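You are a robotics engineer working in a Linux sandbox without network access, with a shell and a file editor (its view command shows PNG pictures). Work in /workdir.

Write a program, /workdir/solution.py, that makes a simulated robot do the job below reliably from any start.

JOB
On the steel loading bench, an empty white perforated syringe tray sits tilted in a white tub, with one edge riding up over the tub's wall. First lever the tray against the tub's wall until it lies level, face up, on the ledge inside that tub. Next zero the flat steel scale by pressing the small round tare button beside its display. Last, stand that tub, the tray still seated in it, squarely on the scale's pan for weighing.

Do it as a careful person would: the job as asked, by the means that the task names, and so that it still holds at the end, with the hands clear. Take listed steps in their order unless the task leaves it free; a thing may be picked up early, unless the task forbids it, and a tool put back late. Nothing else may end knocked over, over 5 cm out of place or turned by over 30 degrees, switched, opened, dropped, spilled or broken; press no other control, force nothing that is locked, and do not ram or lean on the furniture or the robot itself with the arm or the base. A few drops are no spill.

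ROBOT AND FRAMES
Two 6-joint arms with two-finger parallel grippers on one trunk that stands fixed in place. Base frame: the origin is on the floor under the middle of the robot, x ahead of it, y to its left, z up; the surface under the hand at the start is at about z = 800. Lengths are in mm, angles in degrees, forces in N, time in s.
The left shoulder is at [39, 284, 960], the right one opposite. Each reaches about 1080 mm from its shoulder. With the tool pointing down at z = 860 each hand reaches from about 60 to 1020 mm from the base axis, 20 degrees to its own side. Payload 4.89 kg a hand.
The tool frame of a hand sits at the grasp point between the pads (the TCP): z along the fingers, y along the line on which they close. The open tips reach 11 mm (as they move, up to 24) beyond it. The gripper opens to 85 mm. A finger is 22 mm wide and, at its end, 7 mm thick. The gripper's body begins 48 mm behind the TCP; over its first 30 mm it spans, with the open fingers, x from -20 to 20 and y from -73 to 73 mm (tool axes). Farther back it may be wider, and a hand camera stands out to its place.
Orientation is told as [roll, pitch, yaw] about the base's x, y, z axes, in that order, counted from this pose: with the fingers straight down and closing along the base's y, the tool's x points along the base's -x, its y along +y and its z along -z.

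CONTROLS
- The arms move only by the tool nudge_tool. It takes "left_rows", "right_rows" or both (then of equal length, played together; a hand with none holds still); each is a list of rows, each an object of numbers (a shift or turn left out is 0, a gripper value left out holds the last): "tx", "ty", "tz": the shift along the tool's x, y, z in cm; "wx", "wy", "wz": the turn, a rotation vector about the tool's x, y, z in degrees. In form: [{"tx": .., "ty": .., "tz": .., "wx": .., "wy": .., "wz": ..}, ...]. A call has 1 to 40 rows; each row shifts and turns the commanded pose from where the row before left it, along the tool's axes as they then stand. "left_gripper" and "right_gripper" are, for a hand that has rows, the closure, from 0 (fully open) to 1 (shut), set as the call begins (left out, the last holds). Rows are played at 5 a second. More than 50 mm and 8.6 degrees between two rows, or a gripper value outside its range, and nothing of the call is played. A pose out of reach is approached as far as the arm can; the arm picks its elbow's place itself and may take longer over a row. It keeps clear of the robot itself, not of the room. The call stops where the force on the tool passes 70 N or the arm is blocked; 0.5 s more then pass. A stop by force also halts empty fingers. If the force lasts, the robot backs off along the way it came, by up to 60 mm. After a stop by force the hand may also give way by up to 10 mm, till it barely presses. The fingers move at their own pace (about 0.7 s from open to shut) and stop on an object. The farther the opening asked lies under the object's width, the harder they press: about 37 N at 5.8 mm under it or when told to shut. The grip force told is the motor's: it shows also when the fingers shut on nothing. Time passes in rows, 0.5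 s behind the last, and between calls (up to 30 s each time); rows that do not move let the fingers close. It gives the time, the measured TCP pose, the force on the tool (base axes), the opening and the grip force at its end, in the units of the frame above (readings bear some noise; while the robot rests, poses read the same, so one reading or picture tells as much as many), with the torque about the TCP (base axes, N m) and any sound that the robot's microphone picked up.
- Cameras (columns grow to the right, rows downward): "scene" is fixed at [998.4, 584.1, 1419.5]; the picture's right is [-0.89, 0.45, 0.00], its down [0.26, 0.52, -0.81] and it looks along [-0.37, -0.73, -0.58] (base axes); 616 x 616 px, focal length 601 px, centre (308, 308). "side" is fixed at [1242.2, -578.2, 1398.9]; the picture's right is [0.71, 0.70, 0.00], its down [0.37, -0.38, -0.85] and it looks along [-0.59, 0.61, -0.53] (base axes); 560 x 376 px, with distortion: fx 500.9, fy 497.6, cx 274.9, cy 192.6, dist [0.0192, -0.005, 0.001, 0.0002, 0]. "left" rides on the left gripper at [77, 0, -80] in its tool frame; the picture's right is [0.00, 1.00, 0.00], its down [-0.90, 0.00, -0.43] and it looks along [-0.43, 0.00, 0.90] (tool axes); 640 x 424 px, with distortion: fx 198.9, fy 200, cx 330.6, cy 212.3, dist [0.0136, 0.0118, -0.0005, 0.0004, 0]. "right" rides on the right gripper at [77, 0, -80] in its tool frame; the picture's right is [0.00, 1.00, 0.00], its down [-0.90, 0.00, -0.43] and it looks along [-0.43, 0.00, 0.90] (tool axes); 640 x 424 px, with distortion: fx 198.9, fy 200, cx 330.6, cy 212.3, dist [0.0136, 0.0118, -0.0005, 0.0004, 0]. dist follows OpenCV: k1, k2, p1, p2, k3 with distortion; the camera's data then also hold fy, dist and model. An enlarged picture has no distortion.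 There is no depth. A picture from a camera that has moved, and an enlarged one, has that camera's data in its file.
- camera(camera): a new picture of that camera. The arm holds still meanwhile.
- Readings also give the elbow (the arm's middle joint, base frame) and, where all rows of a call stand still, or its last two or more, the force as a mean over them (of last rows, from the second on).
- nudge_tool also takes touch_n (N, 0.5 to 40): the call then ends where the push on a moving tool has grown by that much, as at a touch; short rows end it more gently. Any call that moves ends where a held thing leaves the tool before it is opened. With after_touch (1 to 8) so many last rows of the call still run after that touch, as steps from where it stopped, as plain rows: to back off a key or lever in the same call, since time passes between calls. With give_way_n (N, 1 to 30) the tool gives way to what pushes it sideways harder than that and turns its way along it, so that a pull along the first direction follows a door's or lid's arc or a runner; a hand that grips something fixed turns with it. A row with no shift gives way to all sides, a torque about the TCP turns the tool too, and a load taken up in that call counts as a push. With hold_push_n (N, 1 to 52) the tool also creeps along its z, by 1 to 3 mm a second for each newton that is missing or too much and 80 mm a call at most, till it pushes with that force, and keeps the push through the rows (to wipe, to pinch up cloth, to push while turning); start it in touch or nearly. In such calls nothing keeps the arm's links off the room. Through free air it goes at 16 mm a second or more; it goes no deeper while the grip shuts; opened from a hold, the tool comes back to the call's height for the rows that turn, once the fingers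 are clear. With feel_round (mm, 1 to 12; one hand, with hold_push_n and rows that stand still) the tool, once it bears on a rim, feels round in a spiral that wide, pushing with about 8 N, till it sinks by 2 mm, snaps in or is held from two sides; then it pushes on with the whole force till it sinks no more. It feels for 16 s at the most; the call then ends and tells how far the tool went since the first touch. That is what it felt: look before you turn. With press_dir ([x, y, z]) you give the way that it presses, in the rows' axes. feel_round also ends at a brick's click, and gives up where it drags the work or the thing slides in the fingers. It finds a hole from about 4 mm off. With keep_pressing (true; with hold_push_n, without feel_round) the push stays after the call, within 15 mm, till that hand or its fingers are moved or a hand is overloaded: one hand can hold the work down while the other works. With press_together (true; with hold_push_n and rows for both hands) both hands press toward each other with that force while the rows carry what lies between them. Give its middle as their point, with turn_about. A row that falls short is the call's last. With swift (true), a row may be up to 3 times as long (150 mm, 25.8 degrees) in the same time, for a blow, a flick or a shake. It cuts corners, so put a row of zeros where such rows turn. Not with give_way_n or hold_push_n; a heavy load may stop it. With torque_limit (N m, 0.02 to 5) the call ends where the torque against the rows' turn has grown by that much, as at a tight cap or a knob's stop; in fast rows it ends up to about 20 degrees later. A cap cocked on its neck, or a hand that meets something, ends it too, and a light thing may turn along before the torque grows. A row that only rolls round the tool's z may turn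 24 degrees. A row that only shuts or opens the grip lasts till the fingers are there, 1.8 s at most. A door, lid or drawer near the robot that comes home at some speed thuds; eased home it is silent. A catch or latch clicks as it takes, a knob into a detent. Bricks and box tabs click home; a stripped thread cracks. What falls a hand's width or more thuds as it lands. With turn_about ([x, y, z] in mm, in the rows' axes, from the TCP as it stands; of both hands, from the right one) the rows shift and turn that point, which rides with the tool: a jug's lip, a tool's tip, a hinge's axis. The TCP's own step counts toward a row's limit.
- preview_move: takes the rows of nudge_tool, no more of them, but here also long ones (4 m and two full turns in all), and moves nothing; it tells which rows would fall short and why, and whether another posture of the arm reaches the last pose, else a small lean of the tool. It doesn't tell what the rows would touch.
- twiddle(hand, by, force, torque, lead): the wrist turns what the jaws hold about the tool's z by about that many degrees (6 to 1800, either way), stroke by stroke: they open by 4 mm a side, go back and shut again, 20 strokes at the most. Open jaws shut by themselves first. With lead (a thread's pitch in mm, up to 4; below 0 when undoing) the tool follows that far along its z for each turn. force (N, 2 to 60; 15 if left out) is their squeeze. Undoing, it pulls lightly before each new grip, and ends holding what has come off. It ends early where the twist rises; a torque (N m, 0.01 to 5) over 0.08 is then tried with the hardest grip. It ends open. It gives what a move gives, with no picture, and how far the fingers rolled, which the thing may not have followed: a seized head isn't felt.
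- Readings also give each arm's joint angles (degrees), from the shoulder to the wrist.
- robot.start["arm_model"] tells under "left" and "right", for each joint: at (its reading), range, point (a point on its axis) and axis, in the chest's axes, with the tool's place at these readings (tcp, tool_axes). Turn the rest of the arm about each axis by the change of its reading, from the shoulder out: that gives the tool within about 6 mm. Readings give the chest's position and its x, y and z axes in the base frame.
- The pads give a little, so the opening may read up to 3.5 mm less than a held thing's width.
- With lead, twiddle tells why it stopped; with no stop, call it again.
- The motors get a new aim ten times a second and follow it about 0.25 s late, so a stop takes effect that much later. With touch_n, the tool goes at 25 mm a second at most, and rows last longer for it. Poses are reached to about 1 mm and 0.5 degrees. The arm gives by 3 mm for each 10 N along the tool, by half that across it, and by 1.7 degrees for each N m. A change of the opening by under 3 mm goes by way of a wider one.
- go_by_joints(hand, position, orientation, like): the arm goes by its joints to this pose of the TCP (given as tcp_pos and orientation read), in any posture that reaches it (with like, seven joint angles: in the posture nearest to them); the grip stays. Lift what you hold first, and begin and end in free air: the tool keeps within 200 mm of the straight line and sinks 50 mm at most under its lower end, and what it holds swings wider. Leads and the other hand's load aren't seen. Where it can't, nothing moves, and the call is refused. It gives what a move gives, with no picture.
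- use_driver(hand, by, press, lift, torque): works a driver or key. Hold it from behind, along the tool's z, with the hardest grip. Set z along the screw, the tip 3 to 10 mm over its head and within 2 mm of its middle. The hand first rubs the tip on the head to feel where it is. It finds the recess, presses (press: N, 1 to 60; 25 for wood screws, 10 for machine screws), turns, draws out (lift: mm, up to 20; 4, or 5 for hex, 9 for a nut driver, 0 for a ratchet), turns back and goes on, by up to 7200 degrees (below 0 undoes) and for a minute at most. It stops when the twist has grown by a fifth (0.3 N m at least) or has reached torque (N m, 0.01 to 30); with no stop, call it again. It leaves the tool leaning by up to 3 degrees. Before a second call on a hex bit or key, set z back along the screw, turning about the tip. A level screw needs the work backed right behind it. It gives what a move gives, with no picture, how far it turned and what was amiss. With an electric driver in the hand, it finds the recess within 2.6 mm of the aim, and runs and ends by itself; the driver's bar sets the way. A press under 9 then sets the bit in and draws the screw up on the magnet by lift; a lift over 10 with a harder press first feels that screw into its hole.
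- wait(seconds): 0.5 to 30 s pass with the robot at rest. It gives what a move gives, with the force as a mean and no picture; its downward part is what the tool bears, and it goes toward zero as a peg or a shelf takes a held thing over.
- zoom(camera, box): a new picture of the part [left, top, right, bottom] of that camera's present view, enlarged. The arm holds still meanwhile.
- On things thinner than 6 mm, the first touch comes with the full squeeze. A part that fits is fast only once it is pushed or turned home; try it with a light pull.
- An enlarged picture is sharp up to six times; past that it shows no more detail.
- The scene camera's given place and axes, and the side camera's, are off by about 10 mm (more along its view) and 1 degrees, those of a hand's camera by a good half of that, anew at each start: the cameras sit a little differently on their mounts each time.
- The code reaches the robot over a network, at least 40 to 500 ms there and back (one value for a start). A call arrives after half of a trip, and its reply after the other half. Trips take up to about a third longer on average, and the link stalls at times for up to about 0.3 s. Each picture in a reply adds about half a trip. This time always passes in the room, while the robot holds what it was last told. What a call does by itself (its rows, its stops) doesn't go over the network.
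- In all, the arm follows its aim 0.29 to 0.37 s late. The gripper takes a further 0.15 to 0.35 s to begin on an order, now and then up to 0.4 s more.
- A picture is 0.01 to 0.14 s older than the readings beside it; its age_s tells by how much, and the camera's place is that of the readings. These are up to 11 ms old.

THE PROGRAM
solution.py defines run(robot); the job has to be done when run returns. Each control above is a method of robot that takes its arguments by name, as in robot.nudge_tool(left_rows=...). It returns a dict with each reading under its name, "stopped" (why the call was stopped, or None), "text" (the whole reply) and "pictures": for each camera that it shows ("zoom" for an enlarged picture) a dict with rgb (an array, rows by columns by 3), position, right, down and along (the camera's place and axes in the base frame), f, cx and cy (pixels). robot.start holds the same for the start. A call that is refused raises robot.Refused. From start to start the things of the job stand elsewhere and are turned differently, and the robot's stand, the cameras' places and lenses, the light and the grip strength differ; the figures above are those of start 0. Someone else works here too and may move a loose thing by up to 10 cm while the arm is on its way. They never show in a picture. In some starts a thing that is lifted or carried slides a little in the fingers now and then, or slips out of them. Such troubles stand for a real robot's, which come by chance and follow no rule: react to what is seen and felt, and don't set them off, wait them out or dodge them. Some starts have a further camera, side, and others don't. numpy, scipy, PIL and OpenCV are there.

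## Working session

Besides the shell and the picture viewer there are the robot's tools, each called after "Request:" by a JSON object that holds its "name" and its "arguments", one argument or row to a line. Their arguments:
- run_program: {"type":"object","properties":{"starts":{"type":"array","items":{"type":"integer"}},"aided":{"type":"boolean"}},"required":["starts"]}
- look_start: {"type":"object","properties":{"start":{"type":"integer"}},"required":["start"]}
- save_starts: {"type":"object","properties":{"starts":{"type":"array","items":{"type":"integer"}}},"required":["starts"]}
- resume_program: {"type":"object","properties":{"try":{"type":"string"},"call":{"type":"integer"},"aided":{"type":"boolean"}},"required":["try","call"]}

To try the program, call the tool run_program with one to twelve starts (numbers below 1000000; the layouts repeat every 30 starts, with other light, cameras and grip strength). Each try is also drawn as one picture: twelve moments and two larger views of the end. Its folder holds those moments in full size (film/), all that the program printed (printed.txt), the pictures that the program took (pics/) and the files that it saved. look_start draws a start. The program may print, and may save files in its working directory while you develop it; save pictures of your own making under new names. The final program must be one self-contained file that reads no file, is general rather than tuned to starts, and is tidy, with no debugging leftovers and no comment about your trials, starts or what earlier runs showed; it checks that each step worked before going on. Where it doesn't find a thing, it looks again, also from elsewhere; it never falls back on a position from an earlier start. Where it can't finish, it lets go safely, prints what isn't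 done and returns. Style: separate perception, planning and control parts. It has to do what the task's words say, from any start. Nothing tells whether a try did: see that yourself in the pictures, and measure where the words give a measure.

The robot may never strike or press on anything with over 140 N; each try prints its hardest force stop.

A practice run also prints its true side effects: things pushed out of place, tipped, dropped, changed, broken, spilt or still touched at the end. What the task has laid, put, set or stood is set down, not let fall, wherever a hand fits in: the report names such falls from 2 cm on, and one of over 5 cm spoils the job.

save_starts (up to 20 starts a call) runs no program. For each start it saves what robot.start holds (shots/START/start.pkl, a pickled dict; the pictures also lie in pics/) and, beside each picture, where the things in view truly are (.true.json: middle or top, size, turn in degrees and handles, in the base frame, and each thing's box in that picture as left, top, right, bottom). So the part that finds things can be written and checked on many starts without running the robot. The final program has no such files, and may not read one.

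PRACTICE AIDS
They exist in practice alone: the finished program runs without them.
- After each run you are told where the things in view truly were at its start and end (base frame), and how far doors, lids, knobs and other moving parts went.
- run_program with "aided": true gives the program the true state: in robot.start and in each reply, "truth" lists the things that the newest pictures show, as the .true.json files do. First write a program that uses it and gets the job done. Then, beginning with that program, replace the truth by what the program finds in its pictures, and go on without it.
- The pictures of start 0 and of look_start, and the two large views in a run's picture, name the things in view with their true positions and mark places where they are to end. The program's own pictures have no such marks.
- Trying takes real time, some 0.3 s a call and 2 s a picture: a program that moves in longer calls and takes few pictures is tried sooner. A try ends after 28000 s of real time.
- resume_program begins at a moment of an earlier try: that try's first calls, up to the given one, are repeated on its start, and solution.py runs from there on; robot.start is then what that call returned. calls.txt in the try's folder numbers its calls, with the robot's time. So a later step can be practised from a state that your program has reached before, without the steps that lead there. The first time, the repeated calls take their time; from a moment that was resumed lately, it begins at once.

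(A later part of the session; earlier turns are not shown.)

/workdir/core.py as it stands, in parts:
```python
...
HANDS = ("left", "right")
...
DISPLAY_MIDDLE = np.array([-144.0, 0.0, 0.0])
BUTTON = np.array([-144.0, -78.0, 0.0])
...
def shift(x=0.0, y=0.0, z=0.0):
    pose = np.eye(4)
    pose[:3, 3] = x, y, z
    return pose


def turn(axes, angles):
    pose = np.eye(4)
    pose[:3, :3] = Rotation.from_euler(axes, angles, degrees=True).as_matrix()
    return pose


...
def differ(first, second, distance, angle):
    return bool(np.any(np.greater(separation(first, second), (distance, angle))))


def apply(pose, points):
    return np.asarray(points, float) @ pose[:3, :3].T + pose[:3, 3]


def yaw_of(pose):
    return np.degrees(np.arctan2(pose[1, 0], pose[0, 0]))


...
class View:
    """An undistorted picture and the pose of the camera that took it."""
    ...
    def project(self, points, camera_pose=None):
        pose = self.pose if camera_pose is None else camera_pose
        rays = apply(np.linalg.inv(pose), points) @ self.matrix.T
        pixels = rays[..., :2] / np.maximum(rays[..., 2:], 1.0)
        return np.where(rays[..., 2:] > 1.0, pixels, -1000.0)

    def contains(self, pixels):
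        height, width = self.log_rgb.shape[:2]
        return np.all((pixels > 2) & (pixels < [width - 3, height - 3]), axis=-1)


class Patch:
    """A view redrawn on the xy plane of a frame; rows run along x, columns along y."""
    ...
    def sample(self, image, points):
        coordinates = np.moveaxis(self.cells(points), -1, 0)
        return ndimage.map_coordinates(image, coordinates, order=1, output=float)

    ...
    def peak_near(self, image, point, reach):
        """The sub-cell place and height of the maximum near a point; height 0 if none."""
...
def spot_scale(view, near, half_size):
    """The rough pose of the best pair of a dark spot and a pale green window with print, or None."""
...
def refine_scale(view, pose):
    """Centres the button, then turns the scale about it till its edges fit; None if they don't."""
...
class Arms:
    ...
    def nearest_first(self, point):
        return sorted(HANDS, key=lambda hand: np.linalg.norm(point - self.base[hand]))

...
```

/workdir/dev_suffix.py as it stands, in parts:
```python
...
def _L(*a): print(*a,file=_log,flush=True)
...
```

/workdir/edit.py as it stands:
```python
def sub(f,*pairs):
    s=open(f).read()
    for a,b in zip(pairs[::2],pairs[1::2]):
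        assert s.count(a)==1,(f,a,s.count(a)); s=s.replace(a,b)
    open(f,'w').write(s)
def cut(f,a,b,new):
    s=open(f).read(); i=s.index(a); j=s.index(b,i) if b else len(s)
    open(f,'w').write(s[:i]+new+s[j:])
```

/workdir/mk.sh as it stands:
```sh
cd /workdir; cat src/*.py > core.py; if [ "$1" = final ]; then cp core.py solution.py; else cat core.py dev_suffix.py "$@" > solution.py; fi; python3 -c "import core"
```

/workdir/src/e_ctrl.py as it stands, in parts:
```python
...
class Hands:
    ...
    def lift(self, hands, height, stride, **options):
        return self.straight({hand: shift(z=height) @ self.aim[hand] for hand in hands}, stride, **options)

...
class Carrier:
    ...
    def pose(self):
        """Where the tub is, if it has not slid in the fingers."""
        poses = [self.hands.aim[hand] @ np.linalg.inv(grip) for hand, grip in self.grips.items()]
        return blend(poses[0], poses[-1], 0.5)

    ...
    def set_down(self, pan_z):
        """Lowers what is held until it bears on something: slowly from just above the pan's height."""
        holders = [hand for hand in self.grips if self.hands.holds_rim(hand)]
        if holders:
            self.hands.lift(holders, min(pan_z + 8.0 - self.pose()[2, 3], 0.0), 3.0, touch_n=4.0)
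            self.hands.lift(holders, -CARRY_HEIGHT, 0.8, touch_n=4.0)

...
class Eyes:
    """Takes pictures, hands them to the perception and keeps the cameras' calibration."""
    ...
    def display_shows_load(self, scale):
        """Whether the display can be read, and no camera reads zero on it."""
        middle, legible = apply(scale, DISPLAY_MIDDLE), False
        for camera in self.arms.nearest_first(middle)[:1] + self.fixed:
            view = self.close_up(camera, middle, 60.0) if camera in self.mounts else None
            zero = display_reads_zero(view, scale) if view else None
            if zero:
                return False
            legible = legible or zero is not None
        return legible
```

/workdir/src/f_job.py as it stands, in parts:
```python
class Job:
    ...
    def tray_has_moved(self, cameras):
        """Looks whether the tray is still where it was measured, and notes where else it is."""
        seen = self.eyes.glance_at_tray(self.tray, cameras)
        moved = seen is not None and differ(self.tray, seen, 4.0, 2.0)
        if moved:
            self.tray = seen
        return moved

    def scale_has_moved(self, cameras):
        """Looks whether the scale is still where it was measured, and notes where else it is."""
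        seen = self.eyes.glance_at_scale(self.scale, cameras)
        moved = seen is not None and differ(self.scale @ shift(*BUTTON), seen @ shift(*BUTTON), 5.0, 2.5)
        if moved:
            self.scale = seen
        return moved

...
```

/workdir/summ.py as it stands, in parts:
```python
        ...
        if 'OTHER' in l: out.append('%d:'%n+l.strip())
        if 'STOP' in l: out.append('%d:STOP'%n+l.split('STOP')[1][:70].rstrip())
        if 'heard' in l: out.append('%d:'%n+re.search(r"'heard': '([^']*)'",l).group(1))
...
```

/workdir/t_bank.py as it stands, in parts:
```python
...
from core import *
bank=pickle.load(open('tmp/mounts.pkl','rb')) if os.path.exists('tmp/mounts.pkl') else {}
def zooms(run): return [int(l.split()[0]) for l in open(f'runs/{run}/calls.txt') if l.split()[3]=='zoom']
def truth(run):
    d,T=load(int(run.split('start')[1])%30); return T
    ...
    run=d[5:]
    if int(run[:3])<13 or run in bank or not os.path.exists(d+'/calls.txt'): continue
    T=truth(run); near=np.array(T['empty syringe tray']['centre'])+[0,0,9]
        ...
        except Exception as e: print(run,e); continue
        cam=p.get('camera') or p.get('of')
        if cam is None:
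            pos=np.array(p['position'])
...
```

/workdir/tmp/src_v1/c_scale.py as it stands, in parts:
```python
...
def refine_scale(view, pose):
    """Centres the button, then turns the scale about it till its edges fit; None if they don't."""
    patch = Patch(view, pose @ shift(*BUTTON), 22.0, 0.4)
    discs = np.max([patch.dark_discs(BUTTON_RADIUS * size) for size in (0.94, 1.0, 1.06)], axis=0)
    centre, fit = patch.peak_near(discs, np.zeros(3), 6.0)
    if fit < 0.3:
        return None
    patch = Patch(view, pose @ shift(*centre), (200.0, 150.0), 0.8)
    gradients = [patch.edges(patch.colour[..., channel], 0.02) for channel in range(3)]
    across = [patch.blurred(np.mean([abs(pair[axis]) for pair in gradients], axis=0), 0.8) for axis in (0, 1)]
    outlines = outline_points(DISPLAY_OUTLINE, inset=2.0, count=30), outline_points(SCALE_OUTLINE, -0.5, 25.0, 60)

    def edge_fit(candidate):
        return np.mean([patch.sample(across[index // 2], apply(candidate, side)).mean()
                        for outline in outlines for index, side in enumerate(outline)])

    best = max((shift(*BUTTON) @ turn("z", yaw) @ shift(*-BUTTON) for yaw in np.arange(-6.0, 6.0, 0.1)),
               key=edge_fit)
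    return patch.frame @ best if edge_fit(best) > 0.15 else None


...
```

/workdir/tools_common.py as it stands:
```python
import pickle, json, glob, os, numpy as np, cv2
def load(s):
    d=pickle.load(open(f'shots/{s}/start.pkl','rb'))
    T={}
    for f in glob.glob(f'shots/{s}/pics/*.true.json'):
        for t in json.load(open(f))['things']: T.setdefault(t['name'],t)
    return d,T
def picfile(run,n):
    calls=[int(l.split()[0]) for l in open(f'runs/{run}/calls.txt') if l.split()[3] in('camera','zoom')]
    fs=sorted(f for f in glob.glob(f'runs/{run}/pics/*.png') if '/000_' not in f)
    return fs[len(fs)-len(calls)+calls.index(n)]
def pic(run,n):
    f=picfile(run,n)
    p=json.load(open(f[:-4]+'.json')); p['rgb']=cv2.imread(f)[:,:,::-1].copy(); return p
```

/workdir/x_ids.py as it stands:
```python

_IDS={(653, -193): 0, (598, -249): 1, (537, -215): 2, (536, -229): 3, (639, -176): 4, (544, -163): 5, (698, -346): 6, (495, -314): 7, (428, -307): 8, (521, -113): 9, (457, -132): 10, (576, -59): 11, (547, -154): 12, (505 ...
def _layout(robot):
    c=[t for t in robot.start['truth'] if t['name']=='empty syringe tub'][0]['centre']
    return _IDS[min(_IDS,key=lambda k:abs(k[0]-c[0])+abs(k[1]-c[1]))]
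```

```bash
cd /workdir && python3 - <<'EOF'
from edit import *
sub('t_bank.py',"or run in bank or","or bank.get(run) is not None or",
"        cam=p.get('camera') or p.get('of')\n","""        m=re.search(r'^%d zoom (\\w+)'%n,open(d+'/log.txt').read(),re.M) if os.path.exists(d+'/log.txt') else None
        cam=m and m.group(1)
""")
EOF
python3 t_bank.py | awk '{print $1, $(NF-3), $(NF-2),$(NF-1),$NF}' | tr '\n' ';'
cat > t_sc2.py <<'EOF'
from t_bank import *
import core
views=[]
for run,mounts in bank.items():
    if mounts is None: continue
    d='runs/'+run; T=truth(run); sc=shift(*T['kitchen scale pan']['top'])
    fixed={c:np.array(json.load(open(f'{d}/pics/000_{c}.json'))['position']) for c in('scene','side') if os.path.exists(f'{d}/pics/000_{c}.json')}
    log=open(d+'/log.txt').read() if os.path.exists(d+'/log.txt') else ''
    for n in zooms(run)[9:]:
        p=pic(run,n); m=re.search(r'^%d zoom (\w+)'%n,log,re.M)
        cam=m.group(1) if m else next((c for c,q in fixed.items() if np.linalg.norm(q-np.array(p['position']))<1),None)
        if cam is None: continue
        v=View(cam,p,mounts[cam]); mid=apply(sc,(DISPLAY_MIDDLE+BUTTON)/2)
        if log:
            rest=log[m.end():]; nxt=re.search(r'^\d+ ',rest,re.M)
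            if 'spot_scale' not in rest[:nxt.start()]: continue
        elif np.linalg.norm(v.project(mid)/v.log_rgb.shape[1::-1]-0.5)>0.1 or v.contains(v.project(mid+[0,130,0]))==False: continue
        views.append((run,n,cam,mounts[cam],sc))
pickle.dump(views,open('tmp/scviews.pkl','wb')); print(len(views))
EOF
python3 t_sc2.py
cat > t_sc3.py <<'EOF'
from t_bank import *
from multiprocessing import Pool
cv2.setNumThreads(1)
views=pickle.load(open('tmp/scviews.pkl','rb'))
def one(a):
    run,n,cam,mount,sc=a
    v=View(cam,pic(run,n),mount); mid=apply(sc,(DISPLAY_MIDDLE+BUTTON)/2)
    r=spot_scale(v,mid,220.); f=None if r is None else refine_scale(v,r)
    e=lambda p: None if p is None else (np.linalg.norm((apply(p,BUTTON)-apply(sc,BUTTON))[:2]),yaw_of(p))
    return run,n,cam,e(r),e(f)
R=Pool(2).map(one,views)
for kind in (HANDS,('scene','side')):
    Q=[r for r in R if r[2] in kind]; F=np.array([r[4] for r in Q if r[4]]); G=np.array([r[3] for r in Q if r[3]])
    print(kind,len(Q),len(G),len(F),'rough',np.percentile(abs(G),[50,90,100],axis=0).round(1).tolist(),'fine',np.percentile(abs(F),[50,90,100],axis=0).round(1).tolist())
for r in R:
    if r[4] is None or r[4][0]>2.5 or abs(r[4][1])>0.8 or r[3][0]>4: print(r[:3],*[None if e is None else np.round(e,1) for e in r[3:]])
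EOF
time python3 t_sc3.py
```

```text
013_start0 's117'] [-0.1 -1.2 0.6];013_start12 [ 0.8 2.4 -0.9];013_start2 [ 0.8 -0.5 -0.6];013_start3 's70'] [-2.4 -1.2 -0.6];014_start10 [ 2.5 -0.4 -0.3];014_start11 's160'] [1.7 0.3 0.1];014_start4 [ 2.1 -1. -0.4];014_start6 [ 2.4 -1.4 -1.2];014_start7 's160'] [-0.9 -1.7 -0.9];014_start8 's160'] [-0.5 1.2 -0.5];014_start9 's80'] [-1.7 0.6 0.6];015_start2 [ 0.7 -0.6 -0.2];016_start1 [ 2.4 -0. -0.8];016_start13 's153'] [-1.7 0.4 -0.6];016_start14 [ 1.8 -2.3 -0.3];016_start15 's107'] [-2. 0.5 -0.2];016_start16 's159'] [-1.5 -1.5 -0.5];016_start17 [ 1.7 -1.5 -0.6];016_start18 [ 2.3 -0.6 -0.9];016_start19 [ 0.5 -1.1 -1.1];016_start20 [ 0.6 0.5 -0.2];017_start6 017_start6 [] None 017_start6 [] None;235
('left', 'right') 179 165 146 rough [[2.2, 0.0], [119.6, 23.6], [290.4, 102.0]] fine [[0.9, 0.1], [1.4, 0.4], [3.9, 1.5]]
('scene', 'side') 56 52 48 rough [[2.2, 0.0], [8.0, 4.0], [10.8, 6.0]] fine [[1.5, 0.1], [3.3, 0.7], [13.2, 4.2]]
('013_start0', 53, 'left') [118.1 -96. ] None
('013_start0', 54, 'right') None None
('013_start12', 53, 'left') [125.9 -94. ] None
('013_start12', 54, 'right') [153.3  20. ] None
('013_start12', 56, 'side') [ 8.6 -6. ] [ 1.9 -0.4]
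('013_start2', 53, 'left') [ 163.3 -102. ] None
('013_start2', 54, 'right') [149.2   2. ] None
('013_start2', 55, 'scene') [10.8 -6. ] None
('013_start3', 53, 'left') [ 132.4 -100. ] None
('013_start3', 54, 'right') [148.4  86. ] None
('013_start3', 56, 'side') [ 2.2 -2. ] [ 1.3 -4.2]
('014_start10', 53, 'left') None None
('014_start10', 54, 'right') [184.3 -80. ] None
('014_start11', 53, 'left') [144. -92.] None
('014_start11', 54, 'right') [163.  26.] None
('014_start4', 53, 'left') [141.1 -92. ] None
('014_start4', 54, 'right') [226.2 -48. ] None
('014_start4', 55, 'scene') [ 8.6 -6. ] None
('014_start5', 25, 'right') [7.1 0. ] [3.8 1.5]
('014_start5', 27, 'right') [5. 0.] [2.3 1.4]
('014_start5', 32, 'right') [7.1 0. ] [3.9 1.5]
('014_start5', 51, 'left') None None
('014_start5', 52, 'right') [118.8 -86. ] None
('014_start5', 53, 'scene') [8.6 0. ] [7. 1.]
('014_start5', 54, 'side') [8.1 0. ] [7.1 1. ]
('014_start6', 51, 'left') [120.2 -96. ] None
('014_start6', 52, 'right') [290.4  88. ] None
('014_start6', 53, 'scene') [2. 0.] [ 2.5 -0.5]
('014_start6', 54, 'side') [2. 0.] [ 2.7 -0. ]
('014_start7', 53, 'left') None None
('014_start7', 54, 'right') [121.7 -84. ] None
('014_start8', 53, 'left') [133.8 -94. ] None
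('014_start8', 54, 'right') [258.6 -82. ] None
('014_start8', 56, 'side') [5. 2.] [ 1.  -0.2]
('014_start9', 53, 'left') None None
('014_start9', 54, 'right') None None
('018_start21', 63, 'scene') [4.2 0. ] [ 1.5 -0.5]
('018_start27', 63, 'scene') [ 5. -2.] [ 1.4 -0.1]
('018_start28', 66, 'scene') [4.2 2. ] [ 0.7 -0.2]
('018_start29', 63, 'scene') [6. 4.] [ 0.8 -0. ]
('019_start130', 60, 'scene') [ 6.1 -4. ] None
('019_start161', 60, 'scene') [5.1 4. ] [ 1.5 -0. ]
('019_start192', 63, 'scene') [7.6 4. ] None
('021_start10', 75, 'left') None None
('021_start10', 77, 'left') None None
('021_start10', 79, 'left') None None
('021_start13', 70, 'scene') [4.2 0. ] [ 3.3 -0. ]
('021_start13', 82, 'left') None None
('021_start13', 84, 'left') None None
('021_start13', 86, 'left') None None
('021_start13', 105, 'scene') None None
('021_start13', 106, 'side') None None
('021_start13', 141, 'scene') [4.2 0. ] [ 3.3 -0. ]
('021_start13', 207, 'scene') [5. 0.] [ 3.4 -0. ]
('021_start14', 93, 'scene') [ 2. -2.] [ 2.1 -1. ]
('021_start15', 65, 'scene') [9.5 6. ] [13.2  1.3]
('021_start15', 87, 'right') [ 4.5 -2. ] [ 0.4 -0. ]
('021_start15', 107, 'scene') None None
('021_start15', 108, 'side') None None
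('021_start16', 70, 'left') [183.3 -80. ] None
('021_start16', 72, 'left') None None
('021_start16', 74, 'left') None None
real	0m23.356s
user	0m44.188s
sys	0m1.757s
```

```bash
cd /workdir && python3 - <<'EOF'
from edit import *
sub('src/c_scale.py','''    patch = Patch(view, pose @ shift(*BUTTON), 22.0, 0.4)''','''    patch = Patch(view, pose @ shift(*BUTTON), 30.0, 0.4)''',
'patch.peak_near(discs, np.zeros(3), 6.0)','patch.peak_near(discs, np.zeros(3), 15.0)',
'np.arange(-6.0, 6.0, 0.1)','np.arange(-12.0, 12.0, 0.1)')
import pickle
b=pickle.load(open('tmp/mounts.pkl','rb')); del b['014_start5']; pickle.dump(b,open('tmp/mounts.pkl','wb'))
EOF
sh mk.sh; python3 t_bank.py >/dev/null; python3 t_sc2.py
cat > t_sc4.py <<'EOF'
from t_bank import *
import inspect,core
from multiprocessing import Pool
cv2.setNumThreads(1)
src=inspect.getsource(core.refine_scale)
src=re.sub(r'if fit < [\d.]+:','if fit < 0.01:',src); src=re.sub(r'return patch.frame @ best if.*','return patch.frame @ best,fit,edge_fit(best),np.mean([patch.sample(across[i//2],apply(best,s)).mean() for i,s in enumerate(outlines[0])])',src)
exec(src)
views=pickle.load(open('tmp/scviews.pkl','rb'))
def one(a):
    run,n,cam,mount,sc=a
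    v=View(cam,pic(run,n),mount); mid=apply(sc,(DISPLAY_MIDDLE+BUTTON)/2)
    r=spot_scale(v,mid,220.); f=None if r is None else refine_scale(v,r)
    if f is None: return None
    return run,n,cam,np.linalg.norm((apply(f[0],BUTTON)-apply(sc,BUTTON))[:2]),abs(yaw_of(f[0])),*f[1:]
R=[r for r in Pool(2).map(one,views) if r]
for kind in (HANDS,('scene','side')):
    F=np.array([r[3:] for r in R if r[2] in kind and r[3]<5 and r[4]<2])
    print(kind,len(F)); print(np.percentile(F,[0,5,50,95,100],axis=0).round(2))
for r in R:
    if r[3]>=5 or r[4]>=1: print(r[:3],np.round(r[3:],2))
EOF
python3 t_sc4.py
```

```text
235
('left', 'right') 146
[[0.1  0.   0.61 0.38 0.49]
 [0.41 0.   0.65 0.39 0.51]
 [0.88 0.1  0.75 0.42 0.55]
 [1.52 0.5  0.79 0.46 0.61]
 [1.82 0.5  0.81 0.49 0.65]]
('scene', 'side') 51
[[0.33 0.   0.52 0.22 0.29]
 [0.57 0.   0.54 0.24 0.36]
 [1.52 0.1  0.67 0.31 0.46]
 [3.   0.5  0.77 0.39 0.6 ]
 [3.39 1.   0.78 0.44 0.61]]
('013_start0', 53, 'left') [1.1868e+02 9.0200e+01 6.1000e-01 4.0000e-02 1.0000e-02]
('013_start12', 53, 'left') [1.2768e+02 8.9100e+01 5.6000e-01 6.0000e-02 4.0000e-02]
('013_start12', 54, 'right') [1.5359e+02 3.1000e+01 3.9000e-01 5.0000e-02 6.0000e-02]
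('013_start2', 53, 'left') [1.6249e+02 9.3400e+01 5.9000e-01 2.0000e-02 0.0000e+00]
('013_start2', 54, 'right') [1.5013e+02 0.0000e+00 6.7000e-01 7.0000e-02 8.0000e-02]
('013_start3', 53, 'left') [1.3363e+02 1.0560e+02 6.8000e-01 3.0000e-02 0.0000e+00]
('013_start3', 54, 'right') [1.4884e+02 9.0500e+01 4.4000e-01 1.3000e-01 2.2000e-01]
('013_start3', 56, 'side') [1.26 4.2  0.51 0.24 0.38]
('014_start10', 54, 'right') [1.8399e+02 8.9900e+01 5.4000e-01 5.0000e-02 3.0000e-02]
('014_start11', 53, 'left') [1.4264e+02 9.0200e+01 4.7000e-01 7.0000e-02 5.0000e-02]
('014_start11', 54, 'right') [1.6373e+02 2.6000e+01 3.9000e-01 7.0000e-02 1.0000e-01]
('014_start4', 53, 'left') [1.4037e+02 8.9000e+01 6.3000e-01 9.0000e-02 1.0000e-01]
('014_start4', 54, 'right') [2.2566e+02 3.6100e+01 4.3000e-01 9.0000e-02 1.5000e-01]
('014_start6', 51, 'left') [1.1884e+02 1.0800e+02 5.0000e-01 5.0000e-02 4.0000e-02]
('014_start6', 52, 'right') [2.9118e+02 8.9000e+01 4.1000e-01 1.1000e-01 1.6000e-01]
('014_start7', 54, 'right') [1.1952e+02 8.7800e+01 3.9000e-01 4.0000e-02 4.0000e-02]
('014_start8', 53, 'left') [1.3287e+02 8.7800e+01 5.4000e-01 9.0000e-02 1.2000e-01]
('014_start8', 54, 'right') [2.5861e+02 9.0300e+01 5.3000e-01 3.0000e-02 0.0000e+00]
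('021_start14', 93, 'scene') [2.11 1.   0.61 0.24 0.29]
('014_start5', 52, 'right') [1.69e+02 8.83e+01 4.80e-01 6.00e-02 8.00e-02]
```

```bash
cd /workdir && python3 - <<'EOF'
from edit import *
sub('src/c_scale.py','if fit < 0.3:','if fit < 0.4:','edge_fit(best) > 0.15','edge_fit(best) > 0.18')
sub('src/f_job.py','seen @ shift(*BUTTON), 5.0, 2.5)','seen @ shift(*BUTTON), 7.0, 6.0)','differ(self.tray, seen, 4.0, 2.0)','differ(self.tray, seen, 5.0, 2.5)')
sub('src/e_ctrl.py','self.arms.nearest_first(middle)[:1] + self.fixed','self.arms.nearest_first(apply(scale, BUTTON))[:1] + self.fixed',
'''        if holders:
            self.hands.lift(holders, min(pan_z + 8.0 - self.pose()[2, 3], 0.0), 3.0, touch_n=4.0)
''','''        if holders and self.hands.lift(holders, min(pan_z + 8.0 - self.pose()[2, 3], 0.0), 3.0, touch_n=4.0):
''')
EOF
cat > x_move.py <<'EOF'
# things appear displaced by _W while it is active, so that they seem to be moved when it is switched off
_CASES={0:'midcal',1:'lever',2:'press',3:'grip',4:'carry',5:'nofixed',6:'drag',8:'drag'}
_run2=run
def run(robot):
    case=_CASES[_layout(robot)]; _L('FAULT',case); S={'W':np.eye(4)}
    def about(c,dx,dy,a): return shift(c[0]+dx,c[1]+dy)@turn('z',a)@shift(-c[0],-c[1])
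    T={t['name']:t for t in robot.start['truth']}
    Wt=about(T['empty syringe tub']['centre'],60,75,15); Ws=about(T['kitchen scale pan']['top'],-70,-60,8)
    vi=View.__init__
    def vinit(self,c,p,m):
        vi(self,c,p,m); self.stated_pose=S['W']@self.stated_pose; self.pose=self.stated_pose@m
    View.__init__=vinit
    cu=Eyes.close_up
    Eyes.close_up=lambda self,c,t,r: cu(self,c,apply(np.linalg.inv(S['W']),t) if c in HANDS else t,r)
    def once(owner,name,before,count=1):
        g=getattr(owner,name); n=[0]
        def w(self,*a,**k):
            n[0]+=1
            if n[0]==count: before(self); _L('FAULT switch',name)
            return g(self,*a,**k)
        setattr(owner,name,w)
    off=lambda self:S.update(W=np.eye(4))
    if case=='midcal': S['W']=Wt; once(Eyes,'sight_tray',off,6)
    if case=='lever': S['W']=Wt; once(Job,'lever_once',off)
    if case=='press': once(Job,'tare_scale',lambda s:S.update(W=Ws)); once(Job,'press_once',off)
    if case=='grip': once(Job,'weigh_tub',lambda s:S.update(W=Wt)); once(Job,'carry_once',off)
    if case=='carry': once(Job,'weigh_tub',lambda s:setattr(s,'scale',Ws@s.scale))
    if case=='nofixed': once(Job,'seat_tray',lambda s:setattr(s.eyes,'fixed',[]))
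    if case=='drag':
        pc=plan_carry; n=[0]
        def p2(*a):
            n[0]+=1
            return None if n[0]==1 else pc(*a)
        globals()['plan_carry']=p2
    _run2(robot)
EOF
sh mk.sh x_ids.py x_move.py
```

```text
(no output)
```

Request:
{"name": "run_program", "arguments": {
  "starts": [0,1,2,3,4,5,6,8],
  "aided": true
}}

```text
start 0: the program ran to its end; ended at 200 s after 107 calls; force stops 0; side effects: none; picture: runs/022_start0/film.png
truly, at the start (base frame, mm): empty syringe tray middle [691.0, -113.0, 900.0], turned -116.0 degrees; seat of tub A438 top [653.0, -193.0, 866.0], turned -116.0 degrees; tare button middle [794.0, 38.0, 819.0], slid to -0.0 (shut 0.0, open 2.0); empty syringe tub middle [653.0, -193.0, 848.0], turned -116.0 degrees; kitchen scale pan top [938.0, 116.0, 818.0], turned -90.0 degrees; sponge middle [610.0, 146.0, 816.0]; magnifying glass middle [615.0, 341.0, 809.0], turned -85.0 degrees; batch card middle [730.0, 366.0, 800.0], turned -86.0 degrees
truly, at the end (base frame, mm): empty syringe tray middle [940.0, 116.0, 893.0], turned -180.0 degrees; seat of tub A438 top [938.0, 116.0, 884.0], turned -180.0 degrees; tare button middle [794.0, 38.0, 819.0], slid to -0.0 (shut 0.0, open 2.0); empty syringe tub middle [938.0, 116.0, 866.0], turned -180.0 degrees; kitchen scale pan top [938.0, 116.0, 818.0], turned -90.0 degrees; tip cap middle [627.0, -698.0, 808.0], turned -88.0 degrees; tip cap middle [627.0, -725.0, 808.0], turned -94.0 degrees; sound sample syringe middle [661.0, -662.0, 809.0], turned -92.0 degrees; steel sample dish middle [660.0, -680.0, 811.0], turned -90.0 degrees; wiping cloth middle [678.0, 618.0, 801.0], its own corners [[575.0, 718.0, 803.0], [576.0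, 521.0, 801.0], [774.0, 521.0, 801.0], [773.0, 718.0, 802.0]], 100% lying open; cracked sample syringe middle [661.0, -727.0, 809.0], turned -94.0 degrees; magnifying glass middle [615.0, 341.0, 809.0], turned -85.0 degrees
truly, parts that move: tare button slides from 0 (shut) to 2 (open) mm: -0 at the start, -0 to 1.5 on the way, -0 at the end; spray bottle trigger turns from 0 (shut) to 20 (open) degrees: -0 at the start, -0 to -0 on the way, -0 at the end
The tray is seated, the scale is zeroed and the tub stands on its pan.

start 1: the program ran to its end; ended at 167 s after 84 calls; force stops 0; side effects: none; picture: runs/022_start1/film.png
truly, at the start (base frame, mm): empty syringe tray middle [509.0, -246.0, 900.0], turned -2.0 degrees; seat of tub A438 top [598.0, -249.0, 866.0], turned -2.0 degrees; tare button middle [752.0, 42.0, 819.0], slid to -0.0 (shut 0.0, open 2.0); empty syringe tub middle [598.0, -249.0, 848.0], turned -2.0 degrees; kitchen scale pan top [896.0, 120.0, 818.0], turned -90.0 degrees; sponge middle [568.0, 150.0, 816.0]; magnifying glass middle [573.0, 345.0, 809.0], turned -85.0 degrees; batch card middle [688.0, 370.0, 800.0], turned -86.0 degrees
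truly, at the end (base frame, mm): empty syringe tray middle [896.0, 121.0, 893.0], turned 0.0 degrees; seat of tub A438 top [899.0, 121.0, 884.0], turned 0.0 degrees; tare button middle [752.0, 42.0, 819.0], slid to -0.0 (shut 0.0, open 2.0); empty syringe tub middle [899.0, 121.0, 866.0], turned 0.0 degrees; kitchen scale pan top [896.0, 120.0, 818.0], turned -90.0 degrees; tip cap middle [627.0, -684.0, 808.0], turned -87.0 degrees; tip cap middle [627.0, -711.0, 808.0], turned -92.0 degrees; wiping cloth middle [678.0, 568.0, 801.0], its own corners [[575.0, 668.0, 803.0], [576.0, 471.0, 801.0], [774.0, 471.0, 801.0], [773.0, 668.0, 802.0]], 100% lying open; sound sample syringe middle [661.0, -682.0, 809.0], turned -87.0 degrees; tip cap middle [627.0, -748.0, 808.0], turned -88.0 degrees; magnifying glass middle [573.0, 345.0, 809.0], turned -85.0 degrees; sound sample syringe middle [661.0, -712.0, 809.0], turned -92.0 degrees; steel sample dish middle [660.0, -730.0, 811.0], turned -90.0 degrees; tip cap middle [627.0, -775.0, 808.0], turned -94.0 degrees; sound sample syringe middle [661.0, -747.0, 809.0], turned -88.0 degrees
truly, parts that move: tare button slides from 0 (shut) to 2 (open) mm: -0 at the start, -0 to 1.5 on the way, -0 at the end; spray bottle trigger turns from 0 (shut) to 20 (open) degrees: -0 at the start, -0 to -0 on the way, -0 at the end
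The tray is seated, the scale is zeroed and the tub stands on its pan.

start 2: the program ran to its end; ended at 153 s after 88 calls; force stops 0; side effects: none; picture: runs/022_start2/film.png
truly, at the start (base frame, mm): empty syringe tray middle [462.0, -168.0, 900.0], turned -32.0 degrees; seat of tub A438 top [537.0, -215.0, 866.0], turned -32.0 degrees; tare button middle [718.0, 92.0, 819.0], slid to -0.0 (shut 0.0, open 2.0); empty syringe tub middle [537.0, -215.0, 848.0], turned -32.0 degrees; kitchen scale pan top [862.0, 170.0, 818.0], turned -90.0 degrees; sponge middle [534.0, 200.0, 816.0]; magnifying glass middle [539.0, 395.0, 809.0], turned -85.0 degrees; bench scale middle [844.0, 170.0, 809.0], turned -90.0 degrees; marker cap middle [822.0, -137.0, 808.0], turned 8.0 degrees; sound sample syringe middle [611.0, -632.0, 809.0], turned -87.0 degrees; tip cap middle [577.0, -634.0, 808.0], turned -87.0 degrees; felt marker middle [815.0, -84.0, 808.0], turned 8.0 degrees; batch card middle [654.0, 420.0, 800.0], turned -86.0 degrees; reject pot lid middle [940.0, -120.0, 916.0], turned -90.0 degrees
truly, at the end (base frame, mm): empty syringe tray middle [864.0, 177.0, 893.0], turned 0.0 degrees; seat of tub A438 top [867.0, 176.0, 884.0], turned 0.0 degrees; tare button middle [718.0, 92.0, 819.0], slid to -0.0 (shut 0.0, open 2.0); empty syringe tub middle [867.0, 176.0, 866.0], turned 0.0 degrees; kitchen scale pan top [862.0, 170.0, 818.0], turned -90.0 degrees; tip cap middle [577.0, -634.0, 808.0], turned -87.0 degrees; tip cap middle [577.0, -661.0, 808.0], turned -92.0 degrees; sound sample syringe middle [611.0, -632.0, 809.0], turned -87.0 degrees; tip cap middle [577.0, -698.0, 808.0], turned -88.0 degrees; sound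 sample syringe middle [611.0, -662.0, 809.0], turned -92.0 degrees; tip cap middle [577.0, -725.0, 808.0], turned -94.0 degrees; steel sample dish middle [610.0, -680.0, 811.0], turned -90.0 degrees; magnifying glass middle [539.0, 395.0, 809.0], turned -85.0 degrees; wiping cloth middle [628.0, 618.0, 801.0], its own corners [[525.0, 718.0, 803.0], [526.0, 521.0, 801.0], [724.0, 521.0, 801.0], [723.0, 718.0, 802.0]], 100% lying open; sound sample syringe middle [611.0, -697.0, 809.0], turned -88.0 degrees; cracked sample syringe middle [611.0, -727.0, 809.0], turned -94.0 degrees
truly, parts that move: tare button slides from 0 (shut) to 2 (open) mm: -0 at the start, -0 to 1.5 on the way, -0 at the end
The tray is seated, the scale is zeroed and the tub stands on its pan.

start 3: the program ran to its end; ended at 172 s after 93 calls; force stops 0; side effects: none; picture: runs/022_start3/film.png
truly, at the start (base frame, mm): empty syringe tray middle [608.0, -177.0, 900.0], turned -144.0 degrees; seat of tub A438 top [536.0, -229.0, 866.0], turned -144.0 degrees; tare button middle [829.0, 142.0, 819.0], slid to -0.0 (shut 0.0, open 2.0); empty syringe tub middle [536.0, -229.0, 848.0], turned -144.0 degrees; kitchen scale pan top [973.0, 220.0, 818.0], turned -90.0 degrees; sponge middle [645.0, 250.0, 816.0]; magnifying glass middle [650.0, 445.0, 809.0], turned -85.0 degrees; tip cap middle [677.0, -584.0, 808.0], turned -87.0 degrees
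truly, at the end (base frame, mm): empty syringe tray middle [972.0, 222.0, 893.0], turned -180.0 degrees; seat of tub A438 top [970.0, 222.0, 884.0], turned -180.0 degrees; tare button middle [829.0, 142.0, 819.0], slid to -0.0 (shut 0.0, open 2.0); empty syringe tub middle [970.0, 222.0, 866.0], turned -180.0 degrees; kitchen scale pan top [973.0, 220.0, 818.0], turned -90.0 degrees; tip cap middle [677.0, -584.0, 808.0], turned -87.0 degrees; tip cap middle [677.0, -611.0, 808.0], turned -92.0 degrees; magnifying glass middle [650.0, 445.0, 809.0], turned -85.0 degrees; sound sample syringe middle [711.0, -582.0, 809.0], turned -87.0 degrees; sound sample syringe middle [711.0, -612.0, 809.0], turned -92.0 degrees; steel sample dish middle [710.0, -630.0, 811.0], turned -90.0 degrees; sound sample syringe middle [711.0, -647.0, 809.0], turned -88.0 degrees
truly, parts that move: tare button slides from 0 (shut) to 2 (open) mm: -0 at the start, -0 to 1.5 on the way, -0 at the end
The tray is seated, the scale is zeroed and the tub stands on its pan.

start 4: the program ran to its end; ended at 349 s after 210 calls; force stops 0; side effects: none; picture: runs/022_start4/film.png
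truly, at the start (base frame, mm): empty syringe tray middle [562.0, -132.0, 900.0], turned -30.0 degrees; seat of tub A438 top [639.0, -176.0, 866.0], turned -30.0 degrees; tare button middle [793.0, 92.0, 819.0], slid to -0.0 (shut 0.0, open 2.0); empty syringe tub middle [639.0, -176.0, 848.0], turned -30.0 degrees; kitchen scale pan top [937.0, 170.0, 818.0], turned -90.0 degrees; sponge middle [609.0, 200.0, 816.0]; magnifying glass middle [614.0, 395.0, 809.0], turned -85.0 degrees; batch card middle [729.0, 420.0, 800.0], turned -86.0 degrees; bench scale middle [919.0, 170.0, 809.0], turned -90.0 degrees; ink pad middle [884.0, 390.0, 808.0], turned -90.0 degrees
truly, at the end (base frame, mm): empty syringe tray middle [938.0, 171.0, 893.0], turned 0.0 degrees; seat of tub A438 top [939.0, 170.0, 884.0], turned 0.0 degrees; tare button middle [793.0, 92.0, 819.0], slid to -0.0 (shut 0.0, open 2.0); empty syringe tub middle [939.0, 170.0, 866.0], turned 0.0 degrees; kitchen scale pan top [937.0, 170.0, 818.0], turned -90.0 degrees; magnifying glass middle [614.0, 395.0, 809.0], turned -85.0 degrees; tip cap middle [678.0, -724.0, 808.0], turned -94.0 degrees
truly, parts that move: tare button slides from 0 (shut) to 2 (open) mm: -0 at the start, -0 to 1.8 on the way, -0 at the end; spray bottle trigger turns from 0 (shut) to 20 (open) degrees: -0 at the start, -0 to -0 on the way, -0 at the end
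The tray is seated, the scale is zeroed and the tub stands on its pan.

start 5: the program ran to its end; ended at 191 s after 93 calls; force stops 0; side effects: none; picture: runs/022_start5/film.png
truly, at the start (base frame, mm): empty syringe tray middle [491.0, -235.0, 900.0], turned 54.0 degrees; seat of tub A438 top [544.0, -163.0, 866.0], turned 54.0 degrees; tare button middle [794.0, -8.0, 819.0], slid to -0.0 (shut 0.0, open 2.0); empty syringe tub middle [544.0, -163.0, 848.0], turned 54.0 degrees; kitchen scale pan top [938.0, 70.0, 818.0], turned -90.0 degrees; sponge middle [610.0, 100.0, 816.0]; magnifying glass middle [615.0, 295.0, 809.0], turned -85.0 degrees; marker cap middle [872.0, -187.0, 808.0], turned 8.0 degrees; felt marker middle [865.0, -134.0, 808.0], turned 8.0 degrees
truly, at the end (base frame, mm): empty syringe tray middle [940.0, 68.0, 893.0], turned 0.0 degrees; seat of tub A438 top [942.0, 70.0, 884.0], turned 0.0 degrees; tare button middle [794.0, -8.0, 819.0], slid to -0.0 (shut 0.0, open 2.0); empty syringe tub middle [942.0, 70.0, 866.0], turned 0.0 degrees; kitchen scale pan top [938.0, 70.0, 818.0], turned -90.0 degrees; tip cap middle [627.0, -684.0, 808.0], turned -87.0 degrees; tip cap middle [627.0, -711.0, 808.0], turned -92.0 degrees; wiping cloth middle [678.0, 568.0, 801.0], its own corners [[575.0, 668.0, 803.0], [576.0, 471.0, 801.0], [774.0, 471.0, 801.0], [773.0, 668.0, 802.0]], 100% lying open; sound sample syringe middle [661.0, -682.0, 809.0], turned -87.0 degrees; tip cap middle [627.0, -748.0, 808.0], turned -88.0 degrees; sound sample syringe middle [661.0, -712.0, 809.0], turned -92.0 degrees; steel sample dish middle [660.0, -730.0, 811.0], turned -90.0 degrees; tip cap middle [627.0, -775.0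, 808.0], turned -94.0 degrees; sound sample syringe middle [661.0, -747.0, 809.0], turned -88.0 degrees
truly, parts that move: tare button slides from 0 (shut) to 2 (open) mm: -0 at the start, -0 to 1.6 on the way, -0 at the end; spray bottle trigger turns from 0 (shut) to 20 (open) degrees: -0 at the start, -0 to -0 on the way, -0 at the end
The tray is seated, the scale is zeroed and the tub stands on its pan.

start 6: the program ran to its end; ended at 195 s after 103 calls; force stops 0; side effects: none; picture: runs/022_start6/film.png
truly, at the start (base frame, mm): empty syringe tray middle [609.0, -350.0, 900.0], turned 3.0 degrees; seat of tub A438 top [698.0, -346.0, 866.0], turned 3.0 degrees; tare button middle [844.0, -8.0, 819.0], slid to -0.0 (shut 0.0, open 2.0); empty syringe tub middle [698.0, -346.0, 848.0], turned 3.0 degrees; kitchen scale pan top [988.0, 70.0, 818.0], turned -90.0 degrees; sponge middle [660.0, 100.0, 816.0]
truly, at the end (base frame, mm): empty syringe tray middle [989.0, 72.0, 893.0], turned 0.0 degrees; seat of tub A438 top [991.0, 71.0, 884.0], turned 1.0 degrees; tare button middle [844.0, -8.0, 819.0], slid to -0.0 (shut 0.0, open 2.0); empty syringe tub middle [991.0, 71.0, 866.0], turned 1.0 degrees; kitchen scale pan top [988.0, 70.0, 818.0], turned -90.0 degrees; tip cap middle [677.0, -684.0, 808.0], turned -87.0 degrees; tip cap middle [677.0, -711.0, 808.0], turned -92.0 degrees; wiping cloth middle [728.0, 568.0, 801.0], its own corners [[625.0, 668.0, 803.0], [626.0, 471.0, 801.0], [824.0, 471.0, 801.0], [823.0, 668.0, 802.0]], 100% lying open
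truly, parts that move: tare button slides from 0 (shut) to 2 (open) mm: -0 at the start, -0 to 1.6 on the way, -0 at the end; spray bottle trigger turns from 0 (shut) to 20 (open) degrees: -0 at the start, -0 to -0 on the way, -0 at the end
The tray is seated, the scale is zeroed and the tub stands on its pan.

start 8: the program ran to its end; ended at 208 s after 107 calls; force stops 0; side effects: none; picture: runs/022_start8/film.png
truly, at the start (base frame, mm): empty syringe tray middle [425.0, -396.0, 900.0], turned 88.0 degrees; seat of tub A438 top [428.0, -307.0, 866.0], turned 88.0 degrees; tare button middle [749.0, 42.0, 819.0], slid to -0.0 (shut 0.0, open 2.0); empty syringe tub middle [428.0, -307.0, 848.0], turned 88.0 degrees; kitchen scale pan top [893.0, 120.0, 818.0], turned -90.0 degrees; sponge middle [565.0, 150.0, 816.0]; magnifying glass middle [570.0, 345.0, 809.0], turned -85.0 degrees; tip cap middle [627.0, -684.0, 808.0], turned -87.0 degrees; sound sample syringe middle [661.0, -682.0, 809.0], turned -87.0 degrees; tip cap middle [627.0, -711.0, 808.0], turned -92.0 degrees; sound sample syringe middle [661.0, -712.0, 809.0], turned -92.0 degrees; steel sample dish middle [660.0, -730.0, 811.0], turned -90.0 degrees; tip cap middle [627.0, -748.0, 808.0], turned -88.0 degrees; sound sample syringe middle [661.0, -747.0, 809.0], turned -88.0 degrees; bench scale middle [875.0, 120.0, 809.0], turned -90.0 degrees; tip cap middle [627.0, -775.0, 808.0], turned -94.0 degrees
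truly, at the end (base frame, mm): empty syringe tray middle [893.0, 121.0, 893.0], turned 0.0 degrees; seat of tub A438 top [895.0, 121.0, 884.0], turned 0.0 degrees; tare button middle [749.0, 42.0, 819.0], slid to -0.0 (shut 0.0, open 2.0); empty syringe tub middle [895.0, 121.0, 866.0], turned 0.0 degrees; kitchen scale pan top [893.0, 120.0, 818.0], turned -90.0 degrees; tip cap middle [627.0, -684.0, 808.0], turned -87.0 degrees; tip cap middle [627.0, -711.0, 808.0], turned -92.0 degrees; wiping cloth middle [678.0, 568.0, 801.0], its own corners [[575.0, 668.0, 803.0], [576.0, 471.0, 801.0], [774.0, 471.0, 801.0], [773.0, 668.0, 802.0]], 100% lying open; sound sample syringe middle [661.0, -682.0, 809.0], turned -87.0 degrees; tip cap middle [627.0, -748.0, 808.0], turned -88.0 degrees; magnifying glass middle [570.0, 345.0, 809.0], turned -85.0 degrees; sound sample syringe middle [661.0, -712.0, 809.0], turned -92.0 degrees; steel sample dish middle [660.0, -730.0, 811.0], turned -90.0 degrees; tip cap middle [627.0, -775.0, 808.0], turned -94.0 degrees; sound sample syringe middle [661.0, -747.0, 809.0], turned -88.0 degrees
truly, parts that move: tare button slides from 0 (shut) to 2 (open) mm: -0 at the start, -0 to 1.5 on the way, -0 at the end; right bench drawer slides from 0 (shut) to 340 (open) mm: 0 at the start, 0 to 0 on the way, 0 at the end
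The tray is seated, the scale is zeroed and the tub stands on its pan.
```

```bash
cd /workdir && sed -i "s/l.split('STOP')\[1\]\[:70\].rstrip()/l.split('STOP')[1].split('EXTRA')[0][:70].rstrip().replace(' hand','').replace(' row ','r')/" summ.py; python3 summ.py 022
```

```text
Traceback (most recent call last):
  File "/workdir/summ.py", line 9, in <module>
    if not out or max(abs(a-b) for a,b in zip(v[:3],last))>2: out.append('%d:'%n+','.join(map(str,v))); last=v
                                                    ^^^^
NameError: name 'last' is not defined. Did you mean: 'list'?
```

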